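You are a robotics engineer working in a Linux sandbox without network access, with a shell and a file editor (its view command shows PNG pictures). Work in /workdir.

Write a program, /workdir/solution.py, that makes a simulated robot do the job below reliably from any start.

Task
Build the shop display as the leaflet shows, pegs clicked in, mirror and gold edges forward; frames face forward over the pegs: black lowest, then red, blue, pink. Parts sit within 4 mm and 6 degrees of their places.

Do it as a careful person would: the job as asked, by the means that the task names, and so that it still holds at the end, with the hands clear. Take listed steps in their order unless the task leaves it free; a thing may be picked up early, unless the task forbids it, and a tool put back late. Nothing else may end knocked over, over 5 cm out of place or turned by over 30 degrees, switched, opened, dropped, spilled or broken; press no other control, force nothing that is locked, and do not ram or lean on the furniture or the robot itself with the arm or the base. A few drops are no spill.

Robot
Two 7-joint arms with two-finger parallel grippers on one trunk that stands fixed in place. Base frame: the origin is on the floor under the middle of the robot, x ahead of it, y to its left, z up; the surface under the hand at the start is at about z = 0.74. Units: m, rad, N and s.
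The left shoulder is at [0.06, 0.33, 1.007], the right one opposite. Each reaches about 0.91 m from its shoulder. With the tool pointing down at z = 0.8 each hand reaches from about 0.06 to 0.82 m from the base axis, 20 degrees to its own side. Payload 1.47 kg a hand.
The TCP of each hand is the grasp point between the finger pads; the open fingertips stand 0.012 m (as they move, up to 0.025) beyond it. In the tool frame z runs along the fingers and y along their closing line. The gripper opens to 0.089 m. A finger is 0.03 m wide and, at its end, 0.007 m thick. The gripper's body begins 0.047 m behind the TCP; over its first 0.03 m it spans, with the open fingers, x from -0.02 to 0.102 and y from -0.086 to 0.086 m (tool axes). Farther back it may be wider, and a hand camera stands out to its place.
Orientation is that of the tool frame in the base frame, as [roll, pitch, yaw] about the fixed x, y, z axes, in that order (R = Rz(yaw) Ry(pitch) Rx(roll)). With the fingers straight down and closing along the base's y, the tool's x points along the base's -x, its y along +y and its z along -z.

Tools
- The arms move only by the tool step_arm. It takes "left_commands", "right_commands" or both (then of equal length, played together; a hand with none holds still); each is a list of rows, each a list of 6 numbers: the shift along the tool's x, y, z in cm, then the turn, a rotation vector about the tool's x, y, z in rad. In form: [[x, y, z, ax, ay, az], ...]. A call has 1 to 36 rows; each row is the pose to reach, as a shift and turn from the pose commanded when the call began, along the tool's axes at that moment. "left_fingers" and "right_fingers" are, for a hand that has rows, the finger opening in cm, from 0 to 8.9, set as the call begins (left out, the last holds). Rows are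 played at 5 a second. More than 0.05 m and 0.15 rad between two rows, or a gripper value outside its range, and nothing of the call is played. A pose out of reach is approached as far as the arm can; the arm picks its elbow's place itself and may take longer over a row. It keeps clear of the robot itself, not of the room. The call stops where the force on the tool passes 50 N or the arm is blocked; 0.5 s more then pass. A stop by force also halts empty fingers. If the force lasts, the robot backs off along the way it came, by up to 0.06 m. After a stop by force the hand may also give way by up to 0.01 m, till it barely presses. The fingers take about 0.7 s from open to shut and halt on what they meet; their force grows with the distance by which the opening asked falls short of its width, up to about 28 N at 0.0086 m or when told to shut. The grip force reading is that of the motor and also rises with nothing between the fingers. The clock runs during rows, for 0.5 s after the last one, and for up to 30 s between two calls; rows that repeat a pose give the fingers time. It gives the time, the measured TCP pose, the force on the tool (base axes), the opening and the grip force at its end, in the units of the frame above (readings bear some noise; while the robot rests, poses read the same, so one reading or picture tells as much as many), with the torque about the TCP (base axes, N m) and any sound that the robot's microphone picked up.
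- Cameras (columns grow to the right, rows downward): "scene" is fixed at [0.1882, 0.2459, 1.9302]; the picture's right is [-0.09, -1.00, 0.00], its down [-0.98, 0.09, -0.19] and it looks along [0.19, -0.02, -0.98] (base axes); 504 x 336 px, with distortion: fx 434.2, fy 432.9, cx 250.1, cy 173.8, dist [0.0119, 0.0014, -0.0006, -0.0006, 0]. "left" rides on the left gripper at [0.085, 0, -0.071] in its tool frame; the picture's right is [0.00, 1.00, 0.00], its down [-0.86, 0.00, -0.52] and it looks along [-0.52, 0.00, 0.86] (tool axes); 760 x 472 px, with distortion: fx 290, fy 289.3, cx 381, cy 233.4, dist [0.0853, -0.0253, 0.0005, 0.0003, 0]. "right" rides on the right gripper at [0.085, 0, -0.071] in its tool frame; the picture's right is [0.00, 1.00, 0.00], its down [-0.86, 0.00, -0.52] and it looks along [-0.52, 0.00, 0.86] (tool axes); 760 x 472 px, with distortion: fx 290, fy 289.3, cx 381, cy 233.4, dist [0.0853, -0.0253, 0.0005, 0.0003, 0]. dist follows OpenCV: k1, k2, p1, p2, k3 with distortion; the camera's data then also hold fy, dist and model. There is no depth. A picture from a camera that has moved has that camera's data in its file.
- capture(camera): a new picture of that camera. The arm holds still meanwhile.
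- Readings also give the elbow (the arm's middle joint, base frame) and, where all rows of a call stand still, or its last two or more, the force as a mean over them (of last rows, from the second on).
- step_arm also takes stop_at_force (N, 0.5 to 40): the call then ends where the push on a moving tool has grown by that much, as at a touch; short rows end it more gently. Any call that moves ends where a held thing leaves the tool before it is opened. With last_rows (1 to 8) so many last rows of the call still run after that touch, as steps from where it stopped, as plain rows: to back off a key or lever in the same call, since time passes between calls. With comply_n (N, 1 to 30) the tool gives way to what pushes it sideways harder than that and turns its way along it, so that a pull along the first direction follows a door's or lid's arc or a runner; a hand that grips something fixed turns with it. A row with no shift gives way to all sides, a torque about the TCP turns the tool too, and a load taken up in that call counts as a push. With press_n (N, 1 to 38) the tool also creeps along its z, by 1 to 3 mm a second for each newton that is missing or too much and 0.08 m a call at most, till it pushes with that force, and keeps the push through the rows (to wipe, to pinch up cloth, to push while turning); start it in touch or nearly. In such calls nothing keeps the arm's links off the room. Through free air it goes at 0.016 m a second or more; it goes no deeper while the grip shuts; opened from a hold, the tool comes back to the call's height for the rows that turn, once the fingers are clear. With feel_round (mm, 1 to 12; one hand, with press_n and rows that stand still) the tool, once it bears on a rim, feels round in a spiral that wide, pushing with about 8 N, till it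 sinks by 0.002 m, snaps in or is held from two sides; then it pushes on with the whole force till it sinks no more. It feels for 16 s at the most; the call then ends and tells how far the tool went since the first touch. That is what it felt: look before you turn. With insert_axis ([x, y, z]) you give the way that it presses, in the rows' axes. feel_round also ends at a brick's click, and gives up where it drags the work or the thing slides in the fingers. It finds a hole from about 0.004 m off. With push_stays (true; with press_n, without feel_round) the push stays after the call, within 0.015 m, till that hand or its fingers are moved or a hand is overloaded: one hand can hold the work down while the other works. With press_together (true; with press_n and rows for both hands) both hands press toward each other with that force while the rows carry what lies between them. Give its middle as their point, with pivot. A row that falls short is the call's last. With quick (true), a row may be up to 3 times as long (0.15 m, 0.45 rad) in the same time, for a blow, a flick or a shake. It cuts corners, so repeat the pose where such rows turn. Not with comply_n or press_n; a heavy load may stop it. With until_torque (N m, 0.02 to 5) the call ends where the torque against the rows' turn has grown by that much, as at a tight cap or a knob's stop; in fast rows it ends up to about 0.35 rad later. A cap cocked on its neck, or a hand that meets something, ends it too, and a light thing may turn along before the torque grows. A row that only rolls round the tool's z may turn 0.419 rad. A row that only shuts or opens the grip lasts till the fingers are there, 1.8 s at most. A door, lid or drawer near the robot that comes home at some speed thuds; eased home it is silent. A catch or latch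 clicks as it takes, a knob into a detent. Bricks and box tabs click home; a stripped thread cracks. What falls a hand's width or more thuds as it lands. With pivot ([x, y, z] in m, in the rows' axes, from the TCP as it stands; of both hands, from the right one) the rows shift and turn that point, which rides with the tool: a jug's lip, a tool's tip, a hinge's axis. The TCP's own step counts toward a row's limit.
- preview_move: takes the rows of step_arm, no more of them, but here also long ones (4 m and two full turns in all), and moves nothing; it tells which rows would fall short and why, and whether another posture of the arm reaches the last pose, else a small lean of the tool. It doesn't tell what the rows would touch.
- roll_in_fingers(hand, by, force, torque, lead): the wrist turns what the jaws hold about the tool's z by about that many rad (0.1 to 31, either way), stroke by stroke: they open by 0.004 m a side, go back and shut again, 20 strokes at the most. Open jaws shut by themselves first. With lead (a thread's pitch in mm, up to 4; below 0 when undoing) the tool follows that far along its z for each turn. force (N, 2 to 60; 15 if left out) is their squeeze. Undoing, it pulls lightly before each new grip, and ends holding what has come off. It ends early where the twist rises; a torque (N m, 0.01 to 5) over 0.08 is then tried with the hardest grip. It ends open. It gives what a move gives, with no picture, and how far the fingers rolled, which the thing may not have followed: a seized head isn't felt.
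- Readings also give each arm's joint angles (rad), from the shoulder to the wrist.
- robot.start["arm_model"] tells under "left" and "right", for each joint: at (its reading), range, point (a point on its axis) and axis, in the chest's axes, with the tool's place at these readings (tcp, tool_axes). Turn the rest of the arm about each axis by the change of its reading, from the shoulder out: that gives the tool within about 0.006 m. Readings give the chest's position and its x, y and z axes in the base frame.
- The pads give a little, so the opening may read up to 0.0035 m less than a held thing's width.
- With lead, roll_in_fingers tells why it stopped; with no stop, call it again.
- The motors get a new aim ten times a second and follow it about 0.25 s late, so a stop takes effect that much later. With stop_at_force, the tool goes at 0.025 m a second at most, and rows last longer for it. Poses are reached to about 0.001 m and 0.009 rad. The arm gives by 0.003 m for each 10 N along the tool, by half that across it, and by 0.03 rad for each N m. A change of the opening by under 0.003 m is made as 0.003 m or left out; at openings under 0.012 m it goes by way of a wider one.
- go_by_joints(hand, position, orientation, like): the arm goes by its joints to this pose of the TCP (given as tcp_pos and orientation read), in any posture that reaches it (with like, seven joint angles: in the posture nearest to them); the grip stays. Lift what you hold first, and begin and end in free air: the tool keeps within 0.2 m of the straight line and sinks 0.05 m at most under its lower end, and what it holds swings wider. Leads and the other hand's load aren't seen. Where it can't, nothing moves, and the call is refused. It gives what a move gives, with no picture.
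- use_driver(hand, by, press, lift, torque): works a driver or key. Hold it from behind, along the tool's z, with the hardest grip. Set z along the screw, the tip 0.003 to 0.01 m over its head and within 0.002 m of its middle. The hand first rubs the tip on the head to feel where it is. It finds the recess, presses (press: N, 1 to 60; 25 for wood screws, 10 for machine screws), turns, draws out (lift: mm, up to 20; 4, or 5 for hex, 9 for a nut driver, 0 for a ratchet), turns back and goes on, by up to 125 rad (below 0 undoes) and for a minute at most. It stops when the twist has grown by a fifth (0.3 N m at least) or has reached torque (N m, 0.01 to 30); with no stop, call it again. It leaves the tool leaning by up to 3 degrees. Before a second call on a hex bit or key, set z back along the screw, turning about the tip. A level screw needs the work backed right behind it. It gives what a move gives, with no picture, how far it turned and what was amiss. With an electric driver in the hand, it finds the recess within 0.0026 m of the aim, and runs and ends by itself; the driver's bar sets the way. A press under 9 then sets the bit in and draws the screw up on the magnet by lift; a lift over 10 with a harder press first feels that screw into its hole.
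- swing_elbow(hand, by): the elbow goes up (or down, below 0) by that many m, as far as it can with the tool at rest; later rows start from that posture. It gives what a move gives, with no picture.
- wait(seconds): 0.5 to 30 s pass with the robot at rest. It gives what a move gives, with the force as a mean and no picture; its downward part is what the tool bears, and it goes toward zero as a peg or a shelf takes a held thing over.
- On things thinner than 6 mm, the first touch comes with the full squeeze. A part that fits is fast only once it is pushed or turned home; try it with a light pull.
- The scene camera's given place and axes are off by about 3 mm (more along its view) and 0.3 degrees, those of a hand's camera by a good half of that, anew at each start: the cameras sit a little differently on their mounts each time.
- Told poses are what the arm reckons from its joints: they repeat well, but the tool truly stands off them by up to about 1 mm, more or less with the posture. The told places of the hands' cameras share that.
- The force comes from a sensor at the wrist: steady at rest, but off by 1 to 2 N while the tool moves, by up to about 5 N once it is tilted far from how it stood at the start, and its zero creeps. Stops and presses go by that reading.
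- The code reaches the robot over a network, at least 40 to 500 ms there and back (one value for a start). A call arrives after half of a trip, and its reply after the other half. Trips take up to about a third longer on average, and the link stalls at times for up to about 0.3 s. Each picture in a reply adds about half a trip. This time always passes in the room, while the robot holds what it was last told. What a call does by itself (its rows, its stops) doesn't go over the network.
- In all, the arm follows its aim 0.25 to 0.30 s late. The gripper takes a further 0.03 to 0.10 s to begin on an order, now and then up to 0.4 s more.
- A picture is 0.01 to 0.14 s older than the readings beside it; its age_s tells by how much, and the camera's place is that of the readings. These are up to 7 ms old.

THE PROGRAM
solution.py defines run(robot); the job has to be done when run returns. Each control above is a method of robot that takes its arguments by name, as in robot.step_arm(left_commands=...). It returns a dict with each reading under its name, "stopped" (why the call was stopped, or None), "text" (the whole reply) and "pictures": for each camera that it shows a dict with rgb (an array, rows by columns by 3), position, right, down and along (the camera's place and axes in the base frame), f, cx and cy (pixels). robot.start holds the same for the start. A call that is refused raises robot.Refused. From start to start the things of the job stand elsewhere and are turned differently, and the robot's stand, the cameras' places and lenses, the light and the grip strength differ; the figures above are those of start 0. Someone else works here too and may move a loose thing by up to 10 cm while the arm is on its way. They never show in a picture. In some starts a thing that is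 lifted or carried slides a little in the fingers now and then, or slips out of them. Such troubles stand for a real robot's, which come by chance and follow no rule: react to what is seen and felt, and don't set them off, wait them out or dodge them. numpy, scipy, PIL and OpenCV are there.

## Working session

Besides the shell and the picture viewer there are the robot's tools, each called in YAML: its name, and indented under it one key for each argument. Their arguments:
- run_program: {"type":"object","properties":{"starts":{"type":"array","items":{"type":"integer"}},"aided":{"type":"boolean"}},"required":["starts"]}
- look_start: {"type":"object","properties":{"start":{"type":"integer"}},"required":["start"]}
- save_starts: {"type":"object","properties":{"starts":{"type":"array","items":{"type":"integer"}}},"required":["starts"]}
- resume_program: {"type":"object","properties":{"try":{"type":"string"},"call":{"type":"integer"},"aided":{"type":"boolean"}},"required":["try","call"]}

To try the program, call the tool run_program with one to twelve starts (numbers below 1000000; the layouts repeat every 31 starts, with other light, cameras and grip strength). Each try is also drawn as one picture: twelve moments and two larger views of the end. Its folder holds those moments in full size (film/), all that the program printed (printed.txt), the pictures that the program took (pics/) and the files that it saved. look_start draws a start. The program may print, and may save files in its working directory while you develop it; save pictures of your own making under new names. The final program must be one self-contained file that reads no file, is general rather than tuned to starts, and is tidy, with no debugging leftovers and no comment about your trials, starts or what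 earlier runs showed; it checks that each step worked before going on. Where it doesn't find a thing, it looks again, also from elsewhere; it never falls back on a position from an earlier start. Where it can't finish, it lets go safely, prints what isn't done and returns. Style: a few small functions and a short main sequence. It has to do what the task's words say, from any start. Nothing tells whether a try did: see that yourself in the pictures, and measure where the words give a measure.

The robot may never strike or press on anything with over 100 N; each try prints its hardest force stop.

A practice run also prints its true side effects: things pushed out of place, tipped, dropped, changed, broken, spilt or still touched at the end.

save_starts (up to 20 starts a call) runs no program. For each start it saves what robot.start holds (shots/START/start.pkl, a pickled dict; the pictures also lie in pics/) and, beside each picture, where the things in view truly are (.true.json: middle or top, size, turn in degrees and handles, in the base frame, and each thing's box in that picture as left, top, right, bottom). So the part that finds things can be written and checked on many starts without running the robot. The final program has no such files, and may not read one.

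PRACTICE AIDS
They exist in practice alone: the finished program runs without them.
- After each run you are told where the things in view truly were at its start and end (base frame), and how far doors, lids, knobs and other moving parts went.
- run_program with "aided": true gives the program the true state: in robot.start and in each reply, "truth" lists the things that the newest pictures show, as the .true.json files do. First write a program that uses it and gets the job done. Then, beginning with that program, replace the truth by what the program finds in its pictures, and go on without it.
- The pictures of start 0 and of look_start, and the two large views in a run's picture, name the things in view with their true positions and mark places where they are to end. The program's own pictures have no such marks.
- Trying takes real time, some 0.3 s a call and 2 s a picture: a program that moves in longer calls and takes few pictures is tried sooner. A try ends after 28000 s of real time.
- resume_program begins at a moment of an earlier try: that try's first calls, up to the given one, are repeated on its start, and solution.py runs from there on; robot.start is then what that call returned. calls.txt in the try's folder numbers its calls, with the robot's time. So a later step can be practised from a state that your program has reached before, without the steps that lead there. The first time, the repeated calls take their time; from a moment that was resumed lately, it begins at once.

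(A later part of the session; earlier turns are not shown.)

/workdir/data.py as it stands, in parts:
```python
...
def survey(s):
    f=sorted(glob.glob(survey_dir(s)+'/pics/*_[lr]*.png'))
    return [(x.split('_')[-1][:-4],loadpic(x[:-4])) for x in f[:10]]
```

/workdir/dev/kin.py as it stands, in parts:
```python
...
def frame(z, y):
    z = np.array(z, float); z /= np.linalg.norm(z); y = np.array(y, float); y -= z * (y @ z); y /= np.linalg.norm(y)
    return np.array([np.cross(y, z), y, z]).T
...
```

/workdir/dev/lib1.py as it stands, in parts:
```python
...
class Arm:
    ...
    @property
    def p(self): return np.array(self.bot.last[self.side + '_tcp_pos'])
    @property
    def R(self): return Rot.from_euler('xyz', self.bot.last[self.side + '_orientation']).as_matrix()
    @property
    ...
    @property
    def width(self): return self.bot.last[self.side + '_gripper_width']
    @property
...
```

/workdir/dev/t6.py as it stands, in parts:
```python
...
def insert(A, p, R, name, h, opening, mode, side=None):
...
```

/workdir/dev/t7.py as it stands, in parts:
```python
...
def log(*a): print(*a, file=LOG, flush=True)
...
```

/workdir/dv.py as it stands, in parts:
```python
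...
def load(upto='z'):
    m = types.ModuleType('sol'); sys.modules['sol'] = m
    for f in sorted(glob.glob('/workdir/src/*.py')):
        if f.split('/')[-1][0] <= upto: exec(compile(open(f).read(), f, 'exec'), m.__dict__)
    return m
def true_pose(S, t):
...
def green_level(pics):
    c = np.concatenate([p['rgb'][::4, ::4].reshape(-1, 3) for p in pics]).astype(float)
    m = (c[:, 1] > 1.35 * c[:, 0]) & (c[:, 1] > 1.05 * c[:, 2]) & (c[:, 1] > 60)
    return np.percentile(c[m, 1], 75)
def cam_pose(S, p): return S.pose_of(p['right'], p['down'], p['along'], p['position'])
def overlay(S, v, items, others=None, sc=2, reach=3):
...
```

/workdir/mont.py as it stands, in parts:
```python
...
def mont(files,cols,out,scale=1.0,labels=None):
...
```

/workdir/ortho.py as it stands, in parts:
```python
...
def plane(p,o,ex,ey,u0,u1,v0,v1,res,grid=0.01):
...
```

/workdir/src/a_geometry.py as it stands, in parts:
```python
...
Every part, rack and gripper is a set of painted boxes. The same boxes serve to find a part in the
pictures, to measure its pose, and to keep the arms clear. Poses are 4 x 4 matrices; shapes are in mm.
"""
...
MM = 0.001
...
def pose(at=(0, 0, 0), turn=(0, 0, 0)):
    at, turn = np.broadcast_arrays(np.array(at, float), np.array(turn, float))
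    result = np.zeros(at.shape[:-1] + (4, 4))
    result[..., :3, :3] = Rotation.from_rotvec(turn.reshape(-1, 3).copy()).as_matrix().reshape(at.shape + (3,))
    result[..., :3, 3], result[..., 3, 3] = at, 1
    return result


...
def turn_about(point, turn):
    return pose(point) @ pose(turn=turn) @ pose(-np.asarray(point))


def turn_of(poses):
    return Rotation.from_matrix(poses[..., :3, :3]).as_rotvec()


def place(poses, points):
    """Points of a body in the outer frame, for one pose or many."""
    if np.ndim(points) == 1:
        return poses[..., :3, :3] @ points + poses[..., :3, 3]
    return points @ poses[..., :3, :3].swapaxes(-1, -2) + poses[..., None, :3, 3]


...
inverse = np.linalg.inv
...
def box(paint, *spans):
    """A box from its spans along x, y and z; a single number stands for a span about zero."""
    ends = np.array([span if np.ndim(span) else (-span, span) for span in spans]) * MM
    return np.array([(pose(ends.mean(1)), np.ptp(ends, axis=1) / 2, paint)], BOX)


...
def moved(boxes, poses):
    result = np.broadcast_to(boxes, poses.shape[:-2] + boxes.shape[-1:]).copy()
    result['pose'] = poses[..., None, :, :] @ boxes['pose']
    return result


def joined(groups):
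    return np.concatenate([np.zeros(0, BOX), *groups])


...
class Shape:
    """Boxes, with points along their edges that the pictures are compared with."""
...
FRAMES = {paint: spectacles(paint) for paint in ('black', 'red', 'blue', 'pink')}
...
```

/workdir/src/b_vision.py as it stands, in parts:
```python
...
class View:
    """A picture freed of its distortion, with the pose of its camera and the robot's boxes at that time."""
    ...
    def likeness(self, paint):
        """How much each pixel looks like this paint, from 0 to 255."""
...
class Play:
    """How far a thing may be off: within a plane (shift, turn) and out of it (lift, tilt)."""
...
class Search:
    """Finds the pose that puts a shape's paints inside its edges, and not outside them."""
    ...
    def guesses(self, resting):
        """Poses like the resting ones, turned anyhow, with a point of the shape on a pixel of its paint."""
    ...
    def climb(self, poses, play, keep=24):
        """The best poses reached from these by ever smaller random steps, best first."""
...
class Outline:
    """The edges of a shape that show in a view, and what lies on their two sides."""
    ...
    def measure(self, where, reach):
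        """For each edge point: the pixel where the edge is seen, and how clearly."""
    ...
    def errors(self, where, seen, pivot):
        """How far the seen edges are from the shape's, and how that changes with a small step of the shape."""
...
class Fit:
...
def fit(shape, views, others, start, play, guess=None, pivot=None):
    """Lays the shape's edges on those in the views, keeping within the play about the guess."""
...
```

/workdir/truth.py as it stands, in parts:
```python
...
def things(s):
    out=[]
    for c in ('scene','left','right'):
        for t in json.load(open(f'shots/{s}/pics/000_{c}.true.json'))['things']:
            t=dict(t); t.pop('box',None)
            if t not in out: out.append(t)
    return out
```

View /workdir/view/a.png

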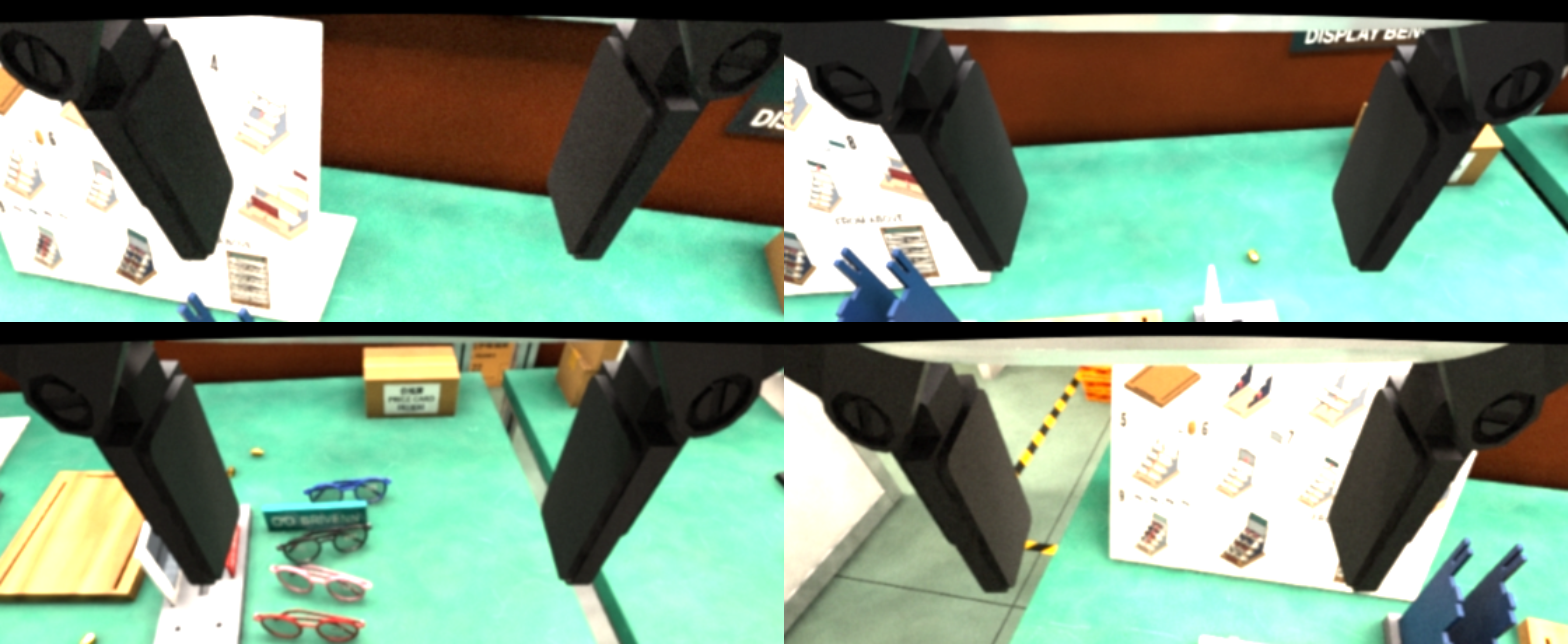

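```bash
cd /workdir && cat > /tmp/f.py <<'EOF'
import sys; sys.path.insert(0,'/workdir')
from dv import *; from geo import *; from data import survey; from mont import mont; from ortho import plane; import pickle
S=load('b'); np.set_printoptions(precision=4,suppress=True,linewidth=150)
M=[];acc=[0,0,0,0];n=0
for s in range(31):
    st=pickle.load(open(f'shots/{s}/start.pkl','rb')); P=survey(s)
    for c in('left','right'):
        T=S.pose(st[c+'_tcp_pos'],S.Rotation.from_euler('xyz',st[c+'_orientation']).as_rotvec())
        m=S.inverse(T)@cam_pose(S,st['pictures'][c]); M.append(np.r_[m[:3,3]*1000,S.turn_of(m),st[c+'_gripper_width'],st['pictures'][c]['f']])
        for k,p in P[2:]:
            if k!=c: continue
            q=dict(p,position=m[:3,3],right=m[:3,0],down=m[:3,1],along=m[:3,2]); q['rgb']=np.repeat((p['rgb'].max(2)>65)[...,None]*255,3,2).astype('u1')
            acc[0]=acc[0]+plane(q,[0,0.0445,0],[1,0,0],[0,0,-1],-0.03,0.03,-0.02,0.05,0.0001,0).astype(float)
            acc[1]=acc[1]+plane(q,[0.016,0,0],[0,1,0],[0,0,-1],0.03,0.09,-0.02,0.05,0.0001,0).astype(float);n+=1
M=np.array(M); print(M.mean(0),M.std(0),M[:6],sep='\n')
ims=[]
for a,u0 in zip(acc[:2],(-30,30)):
    im=(a/n).astype('u1'); 
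    for k in range(0,700,50):
        im[k,::4]=(0,0,255); cv2.putText(im,str(-50+k//10),(0,k+4),0,0.4,(0,255,255))
        if k<600: im[::4,k]=(0,0,255); cv2.putText(im,str(u0+k//10),(k-8,12),0,0.4,(0,255,255))
    ims.append(im)
mont(ims,2,'view/a.png')
EOF
python3 /tmp/f.py
```

```text
[ 85.1049  -0.0134 -70.1833  -0.4256  -0.4259   1.5283   0.0888 290.    ]
[0.3678 0.3601 0.4486 0.0011 0.0011 0.0011 0.0001 0.    ]
[[ 85.1002   0.5238 -70.0003  -0.428   -0.427    1.5287   0.0889 290.    ]
 [ 85.4999  -0.178  -70.5999  -0.4283  -0.4272   1.5279   0.0889 290.    ]
 [ 84.7     -0.1069 -69.8999  -0.4245  -0.4261   1.5295   0.0887 290.    ]
 [ 84.6301   0.3069 -70.4845  -0.4241  -0.4267   1.5289   0.0887 290.    ]
 [ 85.1616  -0.1358 -69.4705  -0.425   -0.4256   1.5283   0.0888 290.    ]
 [ 84.5005  -0.2367 -70.5001  -0.4252  -0.4248   1.5282   0.0888 290.    ]]
```

View /workdir/view/a.png

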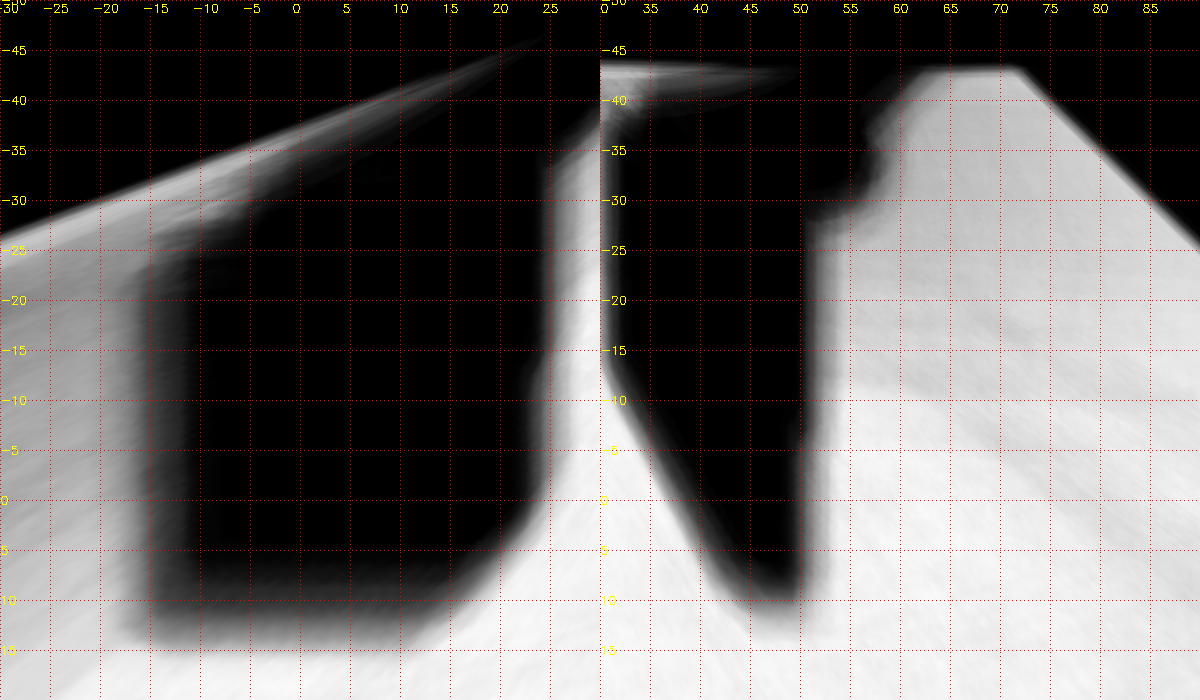

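```bash
cd /workdir && cat > /tmp/g.py <<'EOF'
import sys; sys.path.insert(0,'/workdir')
from dv import *; from geo import *; import re,glob,pickle,json
np.set_printoptions(precision=2,suppress=True,linewidth=150)
for d in ('010_start0','010_start28'):
    L=[l for l in open(f'runs/{d}/log.txt') if l.startswith('look')]
    F=sorted(glob.glob(f'runs/{d}/pics/*_[lr]*.json'))[10:]
    st=pickle.load(open(f'shots/{d.split("start")[1]}/start.pkl','rb'))
    for c in ('left','right'):
        p=st['pictures'][c]; print(c,(np.array(st[c+'_tcp_pos'])-p['position'])@Rc(p)*1000)
    J=[(f,json.load(open(f))) for f in F]
    for l in L[:14]:
        p=np.array(re.search(r'\[(.*?)\]',l).group(1).split(),float); c=l.split()[1]
        v=[(p-j['position'])@np.array([j['right'],j['down'],j['along']]).T*1000 for f,j in J if c in f]
        v=min(v,key=lambda x:np.linalg.norm(x-[0,36,104])); print(c,v)
EOF
python3 /tmp/g.py; cat runs/010_start0/calls.txt | head -20
```

```text
left [ -0.55  36.43 103.99]
right [  0.1   36.42 104.73]
right [  0.41  36.3  104.14]
right [  0.25  36.17 104.4 ]
right [  0.26  36.21 104.6 ]
left [  0.49  37.36 104.13]
left [  0.11  37.14 104.36]
left [  0.04  36.75 103.81]
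left [ -0.15  36.53 103.62]
left [ -0.31  36.51 103.71]
left [ -0.23  36.27 103.77]
left [ -0.17  36.25 103.71]
left [ -0.35  36.31 103.75]
left [  0.13  36.39 103.86]
left [ -0.25  36.34 103.6 ]
left [ -0.45  36.82 103.14]
right [ -0.71  36.87 104.95]
right [ -0.61  36.99 104.57]
right [ -0.48  36.61 104.53]
right [ -0.37  36.81 104.83]
left [ -0.17  37.39 104.37]
left [ -0.68  37.29 105.25]
left [ -0.32  36.59 103.37]
left [  0.16  36.56 103.26]
left [ -0.27  36.53 103.16]
left [ -0.01  36.7  103.25]
left [  0.06  36.52 103.36]
left [  0.25  36.48 103.25]
left [ -0.4   37.52 103.51]
1 1.9 s step_arm
2 2.0 s capture
3 2.1 s capture
4 5.8 s step_arm
5 5.9 s capture
6 6.0 s capture
7 7.7 s step_arm
8 7.8 s capture
9 7.9 s capture
10 11.0 s step_arm
11 11.1 s capture
12 11.2 s capture
13 14.1 s step_arm
14 17.4 s go_by_joints
15 19.0 s step_arm
16 19.1 s capture
17 20.1 s step_arm
18 20.2 s capture
19 21.5 s step_arm
20 23.1 s step_arm
```

```bash
cd /workdir && cat > /tmp/f.py <<'EOF'
import sys; sys.path.insert(0,'/workdir')
from dv import *; from geo import *; from data import survey; from mont import mont; import pickle,time
from scipy.optimize import least_squares
S=load('b'); np.set_printoptions(precision=3,suppress=True,linewidth=150)
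def fingers(x0,x1,yi,yo,yu,tip,tipo,step):
    B=[]
    for s in(-1,1):
        sp=lambda a,b: sorted((s*(44.4+a),s*(44.4+b)))
        B+=[S.box('black',(x0,x1),sp(yi,yo),(step,tip)),S.box('black',(x0,x1),sp(yi,yu),(-24,step))]
    return S.Shape(*B)
others=S.joined([S.box('black',(-30,16),sorted((s*40,s*88)),(-60,-22)) for s in(-1,1)])
V=[]
for s in range(0,31):
    st=pickle.load(open(f'shots/{s}/start.pkl','rb')); P=survey(s)
    for c in('left','right'):
        T=S.pose(st[c+'_tcp_pos'],S.Rotation.from_euler('xyz',st[c+'_orientation']).as_rotvec())
        m=S.inverse(T)@cam_pose(S,st['pictures'][c]); pics=[p for k,p in P[2:] if k==c]; g=(160/green_level(pics))**0.8
        V.append((s,c,m,pics,g))
par=[-15,16,0,6.5,7.8,11.5,0,-7]
F=fingers(*par); out=[];res={}
t0=time.time()
for s,c,m,pics,g in V:
    vs=[S.View(p,m,S.joined([]),g) for p in pics]
    play=S.Play(0.0015,0.0025,0.0015,0.0025)
    f=S.fit(F,vs,others,np.eye(4),play,pivot=m[:3,3])
    f=S.fit(F,vs,others,f.pose,play,np.eye(4),pivot=m[:3,3])
    each=np.array([S.fit(F,[v],others,f.pose,play,np.eye(4),pivot=m[:3,3]).pose[:3,3]*1000 for v in vs])
    mm=S.inverse(f.pose)@m
    out.append(np.r_[f.pose[:3,3]*1000,S.turn_of(f.pose)*1000,f.share,each.std(0),mm[:3,3]*1000])
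    for v in vs:
        o=S.Outline(v,F,f.pose,others); seen,clear=o.measure(f.pose,3); e,_=o.errors(f.pose,seen,F.centre)
        for a,b,k in zip(o.at,e,clear):
            if k>0.5: res.setdefault(tuple(np.round(a*[1000,1000,1000],1)),[]).append(b)
print(time.time()-t0)
out=np.array(out); print(out.mean(0),out.std(0),out.min(0),out.max(0),sep='\n')
for k in sorted(res):
    if k[1]>0 and len(res[k])>40: print(np.array(k),len(res[k]),np.round(np.median(res[k]),2),np.round(np.median(res.get((k[0],-k[1],k[2]),[9])),2),np.round(np.std(res[k]),2))
cv2.imwrite('view/a.png',overlay(S,vs[1],[(F,f.pose)],others,3)[:700,400:1900])
EOF
python3 /tmp/f.py
```

```text
15.0095534324646
[  0.626  -0.46   -0.092   0.568   2.589   0.365   0.659   0.044   0.022   0.052  84.661   0.376 -69.873]
[1.452 1.035 2.318 1.67  1.361 1.479 0.056 0.028 0.009 0.035 1.376 0.977 2.146]
[ -3.485  -2.78   -5.048  -2.744   0.28   -3.156   0.538   0.005   0.006   0.009  81.948  -1.741 -74.614]
[  3.593   1.805   5.415   5.384   5.434   4.103   0.762   0.157   0.055   0.161  88.372   2.557 -65.026]
[-15.   44.4 -18.9] 56 -0.32 -0.21 0.27
[-15.   44.4 -15.5] 168 -0.24 -0.14 0.35
[-15.   44.4 -12.1] 229 -0.22 -0.24 0.37
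[-15.   44.4  -8.7] 245 -0.19 -0.25 0.41
[-15.   44.4  -5.2] 242 -0.19 -0.21 0.58
[-15.   44.4  -1.5] 246 -0.21 -0.28 0.49
[-15.   44.4   2.2] 247 -0.17 -0.26 0.35
[-15.   44.4   5.9] 247 -0.2 -0.25 0.31
[-15.   44.4   9.6] 246 -0.32 -0.47 0.36
[-12.4  44.4  11.5] 247 -0.09 -0.17 0.36
[-7.2 44.4 11.5] 247 -0.01 -0.06 0.29
[-2.1 44.4 11.5] 245 -0.0 0.0 0.24
[ 3.1 44.4 11.5] 246 0.02 0.04 0.27
[ 8.2 44.4 11.5] 246 0.03 0.08 0.19
[13.4 44.4 11.5] 240 -2.51 -2.43 0.49
[16.  45.5 11.5] 101 -2.63 -2.61 0.78
[16.  47.6 11.5] 235 -2.55 -2.55 0.43
[16.  49.8 11.5] 236 -2.57 -2.56 0.55
[16.  50.9 -7. ] 236 1.39 1.37 0.39
[16.  50.9 -5.2] 242 0.38 0.29 0.39
[16.  50.9 -1.5] 245 0.32 0.22 0.26
[16.  50.9  2.2] 242 0.28 0.22 0.36
[16.  50.9  5.9] 246 0.22 0.19 0.31
[16.  50.9  9.6] 248 -0.37 -0.37 0.35
[ 16.   52.2 -22.3] 123 -0.37 -0.79 0.34
[ 16.   52.2 -18.9] 234 -0.54 -0.87 0.54
[ 16.   52.2 -15.5] 236 -0.57 -0.89 0.64
[ 16.   52.2 -12.1] 245 -0.65 -0.92 0.57
[16.  52.2 -8.7] 245 -0.71 -0.89 0.57
```

View /workdir/view/a.png

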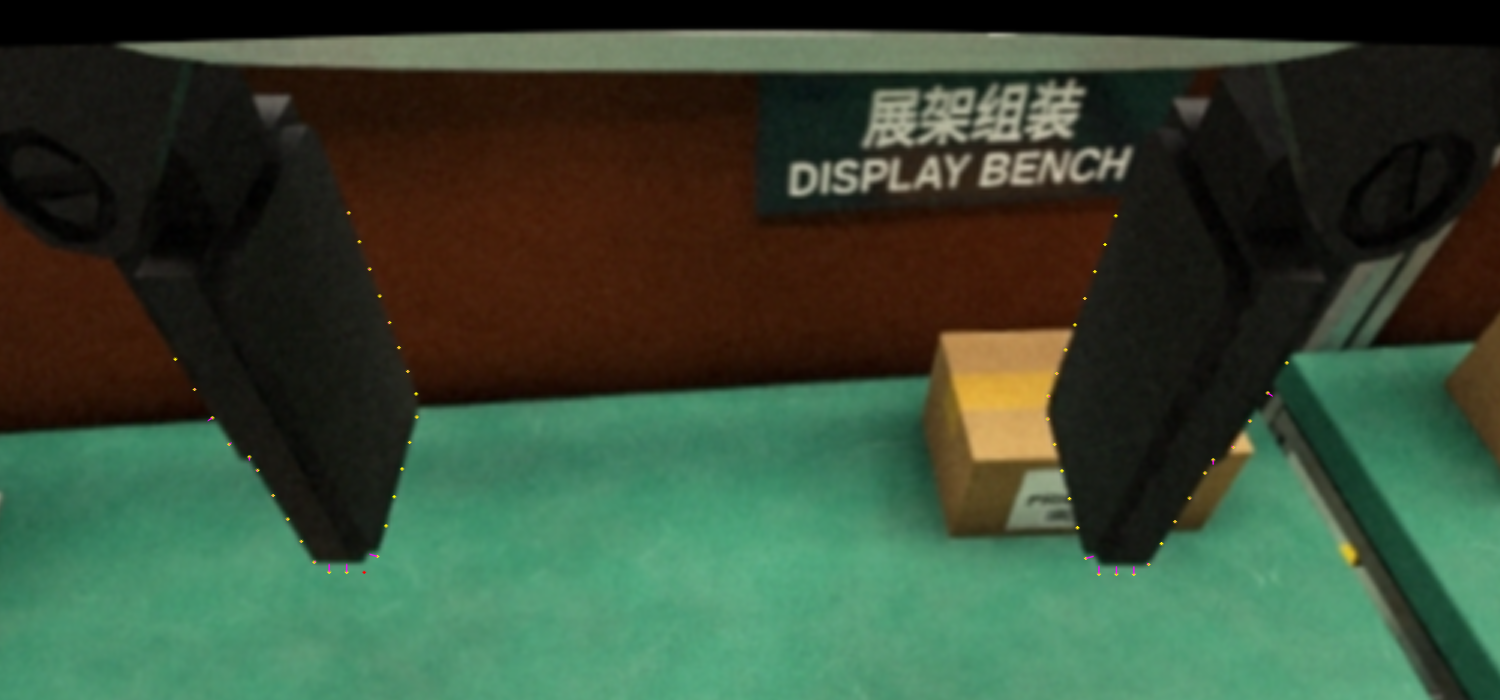

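```bash
cd /workdir && sed -i 's/^par=.*/par=[-14.8,14.8,0,7.5,8.5,11.5,0,-6]/' /tmp/f.py && python3 /tmp/f.py | cut -c1-140
```

```text
16.84092116355896
[  0.57   -0.447  -0.157   0.944   0.893   0.694   0.843   0.018   0.016   0.026  84.598   0.308 -69.953]
[1.439 1.008 2.312 2.103 1.254 1.758 0.053 0.012 0.007 0.015 1.29  0.826 2.208]
[ -3.521  -2.718  -5.13   -3.967  -2.537  -2.964   0.702   0.004   0.003   0.004  81.949  -1.266 -74.77 ]
[  3.531   1.773   5.257   7.583   3.195   4.602   0.892   0.06    0.033   0.07   88.206   2.243 -65.084]
[-14.8  44.4 -18.6] 64 0.03 0.05 0.27
[-14.8  44.4 -15. ] 180 -0.01 -0.03 0.32
[-14.8  44.4 -11.4] 232 0.01 -0.07 0.3
[-14.8  44.4  -7.8] 243 0.0 -0.07 0.41
[-14.8  44.4  -4.3] 241 -0.01 -0.1 0.54
[-14.8  44.4  -0.8] 245 -0.04 -0.11 0.44
[-14.8  44.4   2.8] 248 -0.0 -0.11 0.32
[-14.8  44.4   6.2] 247 -0.04 -0.11 0.37
[-14.8  44.4   9.8] 247 -0.23 -0.36 0.37
[-12.3  44.4  11.5] 247 0.02 -0.07 0.35
[-7.4 44.4 11.5] 246 0.07 0.05 0.28
[-2.5 44.4 11.5] 248 0.09 0.1 0.28
[ 2.5 44.4 11.5] 246 0.08 0.12 0.26
[ 7.4 44.4 11.5] 246 0.14 0.13 0.2
[12.3 44.4 11.5] 247 -0.07 -0.08 0.31
[14.8 45.6 11.5] 241 -1.3 -1.26 0.61
[14.8 48.2 11.5] 246 -0.14 -0.1 0.34
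[14.8 50.6 11.5] 244 -0.14 -0.11 0.31
[14.8 51.8 -6. ] 236 1.64 1.62 0.4
[14.8 51.9 -4.3] 242 0.18 0.13 0.43
[14.8 51.9 -0.8] 245 0.15 0.11 0.26
[14.8 51.9  2.8] 243 0.12 0.11 0.26
[14.8 51.9  6.2] 245 0.09 0.08 0.3
[14.8 51.9  9.8] 246 0.05 0.05 0.29
[ 14.8  52.9 -22.2] 79 0.08 -0.07 0.19
[ 14.8  52.9 -18.6] 214 0.01 -0.14 0.37
[ 14.8  52.9 -15. ] 236 -0.08 -0.23 0.41
[ 14.8  52.9 -11.4] 246 -0.1 -0.27 0.43
[14.8 52.9 -7.8] 245 -0.16 -0.27 0.35
```

```bash
cd /workdir && python3 - <<'EOF'
s=open('src/a_geometry.py').read()
s+='''

def tip_of(opening):
    """How far the fingertips stand beyond the TCP."""
    return -0.0305 + math.sqrt(0.055 ** 2 - (opening / 2 - 0.009) ** 2)


def fingers(opening):
    tip, pad = tip_of(opening) / MM, opening / 2 / MM
    return joined(box('black', 14.8, sorted((side * pad, side * (pad + thick))), span)
                  for side in (-1, 1) for thick, span in ((7.5, (tip - 17.5, tip)), (8.5, (tip - 38, tip - 17.5))))


def gripper(opening):
    """Fingers, knuckles, body and camera in the tool frame."""
    tip, pad = tip_of(opening) / MM, opening / 2 / MM
    links = [box('black', 15, sorted((side * pad, side * out)), span) for side in (-1, 1)
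             for out, span in ((pad + 20, (tip - 52, tip - 38)), (59 + 0.65 * pad, (-95, tip - 52)))]
    return joined([fingers(opening), *links, box('white', (-22, 28), 52, (-95, -47)), box('white', 38, 45, (-160, -95)),
                   box('black', (28, 105), 17, (-110, -58))])
'''
open('src/a_geometry.py','w').write(s)
s=open('src/b_vision.py').read()
s+='''

def calibrated(mount, views, opening):
    """The camera's true pose on its hand, from where the open fingers show in views taken in the tool frame."""
    shape, play = Shape(fingers(opening)), Play(1.8 * MM, 0.002, 1.8 * MM, 0.002)
    links = gripper(opening)[4:8]
    found = Fit(np.eye(4))
    for _ in range(2):
        found = fit(shape, views, links, found.pose, play, np.eye(4), mount[:3, 3])
    return inverse(found.pose) @ mount if found.share > 0.5 else mount


def best_fit(shape, views, others, starts, play):
    """The best of the fits from these starting poses and from their half turns about the shape's own z."""
    turns = (np.eye(4), turn_about(shape.centre, math.pi * Z))
    return max((fit(shape, views, others, start @ turn, play) for start in starts for turn in turns),
               key=lambda found: found.share * found.matched)


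def find(shape, views, others, resting, play):
    """Looks for a shape all over the bench."""
    search = Search(shape, views, others)
    poses = search.climb(search.guesses(resting), replace(play, shift=shape.size / 6, turn=0.5))
    return best_fit(shape, views, others, poses[:1], play)
'''
open('src/b_vision.py','w').write(s)
EOF
cat >> dv.py <<'EOF'
def survey_views(S, s, which=slice(2, None)):
    import pickle; from data import survey
    st = pickle.load(open(f'/workdir/shots/{s}/start.pkl', 'rb')); P = survey(s); cal = {}
    for c in ('left', 'right'):
        T = S.pose(st[c + '_tcp_pos'], S.Rotation.from_euler('xyz', st[c + '_orientation']).as_rotvec())
        m = S.inverse(T) @ cam_pose(S, st['pictures'][c]); pics = [p for k, p in P[2:] if k == c]; g = (160 / green_level(pics)) ** 0.8
        cal[c] = m, S.calibrated(m, [S.View(p, m, S.joined([]), g) for p in pics[:3]], 0.0888), g
    def view(c, p, w=0.0888):
        m, mm, g = cal[c]; tool = cam_pose(S, p) @ S.inverse(m)
        v = S.View(p, tool @ mm, S.moved(S.gripper(w)[:-1], tool), g); v.tool = tool; return v
    return [view(c, p) for c, p in P[which]], view
EOF
cat > /tmp/s.py <<'EOF'
import sys; sys.path.insert(0,'/workdir')
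from dv import *; from truth import things; import time,pickle
S=load('b'); np.set_printoptions(precision=1,suppress=True,linewidth=170); cv2.setNumThreads(1)
mm=lambda *a: S.pose(np.array(a)*0.001)
groups={'leaflet':[(S.LEAFLET,mm(0,0,0))],'plinth':[(S.PLINTH,mm(0,0,0))],
 'side':[(S.PANEL,mm(-24,0,4)),(S.PANEL,mm(24,0,4)),(S.PANEL_RACK,mm(0,0,0))],
 'shelf':[(S.SHELF,mm(0,78*k-117,12)) for k in range(4)]+[(S.RAILS,mm(0,0,0))],
 'mirror':[(S.MIRROR,mm(0,0,4)),(S.PLATE,mm(0,-72,6)),(S.MIRROR_RACK,mm(0,0,0))],
 'header':[(S.HEADER,mm(0,0,0))],'dish':[(S.DISH,mm(0,0,0))],'carton':[(S.CARTON,mm(0,0,0))]}
for k,f in S.FRAMES.items(): groups[k]=[(f,mm(0,0,0))]
for k in range(4): groups[f'peg{k}']=[(S.PEG,mm(0,0,0))]
shapes={k:S.Shape(*[S.moved(s.boxes,T) for s,T in g]) for k,g in groups.items()}
ground=S.pose([0,0,0.74])
for s in map(int,sys.argv[1:]):
    V,_=survey_views(S,s); TT=[true_pose(S,t) for t in things(s)]; others=S.joined([]); res={}; line=f'{s:2d}'; t0=time.time()
    for k,sh in shapes.items():
        rest=np.array([ground]); play=S.Play(0.01,0.1,0.0015,0.004)
        if 'peg' in k: rest=np.array([ground@S.pose([0,0,0.0065],[0,np.pi/2,0])]*3+[ground@mm(0,0,12)]); play=S.Play(0.004,0.3,0.001,0.01)
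        if k=='header': rest=np.array([ground,ground@mm(0,0,6)])
        f=S.find(sh,V,others,rest,play); res[k]=(f.pose,f.share,f.matched)
        others=S.joined([others,S.moved(sh.boxes,f.pose)])
        key='frame' if k in S.FRAMES else k.rstrip('0123'); T=f.pose@groups[k][0][1]; c=groups[k][0][0].centre
        C=[t for kk,_,t in TT if kk==key]; e=''
        if C:
            t=min(C,key=lambda t:np.linalg.norm(S.place(t,c)-S.place(T,c))); d=np.linalg.norm(S.place(t,c)-S.place(T,c))*1000
            a=np.degrees(np.arccos(np.clip(t[:3,2]@T[:3,2],-1,1))) if key=='peg' else np.degrees(np.linalg.norm(S.turn_of(T@S.inverse(t))))
            e=f' {d:.0f}/{a:.0f}' if d>3 or a>3 else ''
        line+=f' | {k[:4]} {f.share*100:.0f}{e}'
    print(line,f'{time.time()-t0:.0f}s',flush=True)
    pickle.dump(res,open(f'/tmp/sv{s}.pkl','wb'))
EOF
export OMP_NUM_THREADS=1 OPENBLAS_NUM_THREADS=1; python3 /tmp/s.py 0 1 2 & python3 /tmp/s.py 4 6 7; wait
```

```text
 0 | leaf 67 | plin 71 | side 63 | shel 68 | mirr 75 | head 69 2/180 | dish 33 | cart 30 | blac 43 | red 64 | blue 39 | pink 51 | peg0 32 437/77 | peg1 56 131/131 | peg2 53 3/8 | peg3 51 3/5 18s
 4 | leaf 70 | plin 75 3/0 | side 22 36/0 | shel 76 | mirr 70 | head 56 | dish 30 | cart 34 | blac 42 | red 79 | blue 32 | pink 63 | peg0 36 102/46 | peg1 44 87/177 | peg2 21 976/26 | peg3 23 662/89 19s
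 6 | leaf 65 | plin 63 3/0 | side 60 | shel 70 | mirr 67 | head 59 | dish 0 | cart 35 | blac 13 633/38 | red 0 644/139 | blue 40 | pink 17 146/86 | peg0 43 459/46 | peg1 72 438/92 | peg2 0 415/90 | peg3 20 247/134 16s
 1 | leaf 58 | plin 71 | side 62 | shel 72 | mirr 74 | head 81 | dish 26 | cart 29 | blac 3 402/36 | red 34 | blue 35 | pink 41 | peg0 46 | peg1 43 58/8 | peg2 34 1/6 | peg3 38 135/89 17s
 2 | leaf 55 | plin 68 | side 18 35/0 | shel 67 | mirr 67 | head 75 | dish 27 | cart 31 | blac 12 148/173 | red 32 | blue 38 | pink 31 | peg0 47 | peg1 54 179/35 | peg2 38 272/146 | peg3 44 3/3 18s
 7 | leaf 29 | plin 62 | side 57 | shel 10 752/88 | mirr 69 | head 57 3/179 | dish 25 | cart 38 | blac 8 379/7 | red 34 | blue 22 4/2 | pink 35 | peg0 44 55/93 | peg1 39 3/8 | peg2 41 480/85 | peg3 36 427/56 19s
```

```bash
cd /workdir && cat > /tmp/v.py <<'EOF'
import sys; sys.path.insert(0,'/workdir')
from dv import *; from mont import mont
S=load('b')
s=int(sys.argv[1]); V,_=survey_views(S,s); ims=[]
for k in map(int,sys.argv[2].split(',')):
    v=V[k]; ims.append(v.rgb[::-1,::-1,::-1].copy())
    for ps in sys.argv[3:]:
        ims.append(np.dstack([v.likeness(p) for p in ps.split(',')][::-1])[::-1,::-1].copy())
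mont(ims,len(sys.argv)-2,'view/a.png',0.7 if len(sys.argv)>4 else 1)
EOF
python3 /tmp/v.py 7 5,6,7 gold,black,blue white,teal,navy
```

```text
(no output)
```

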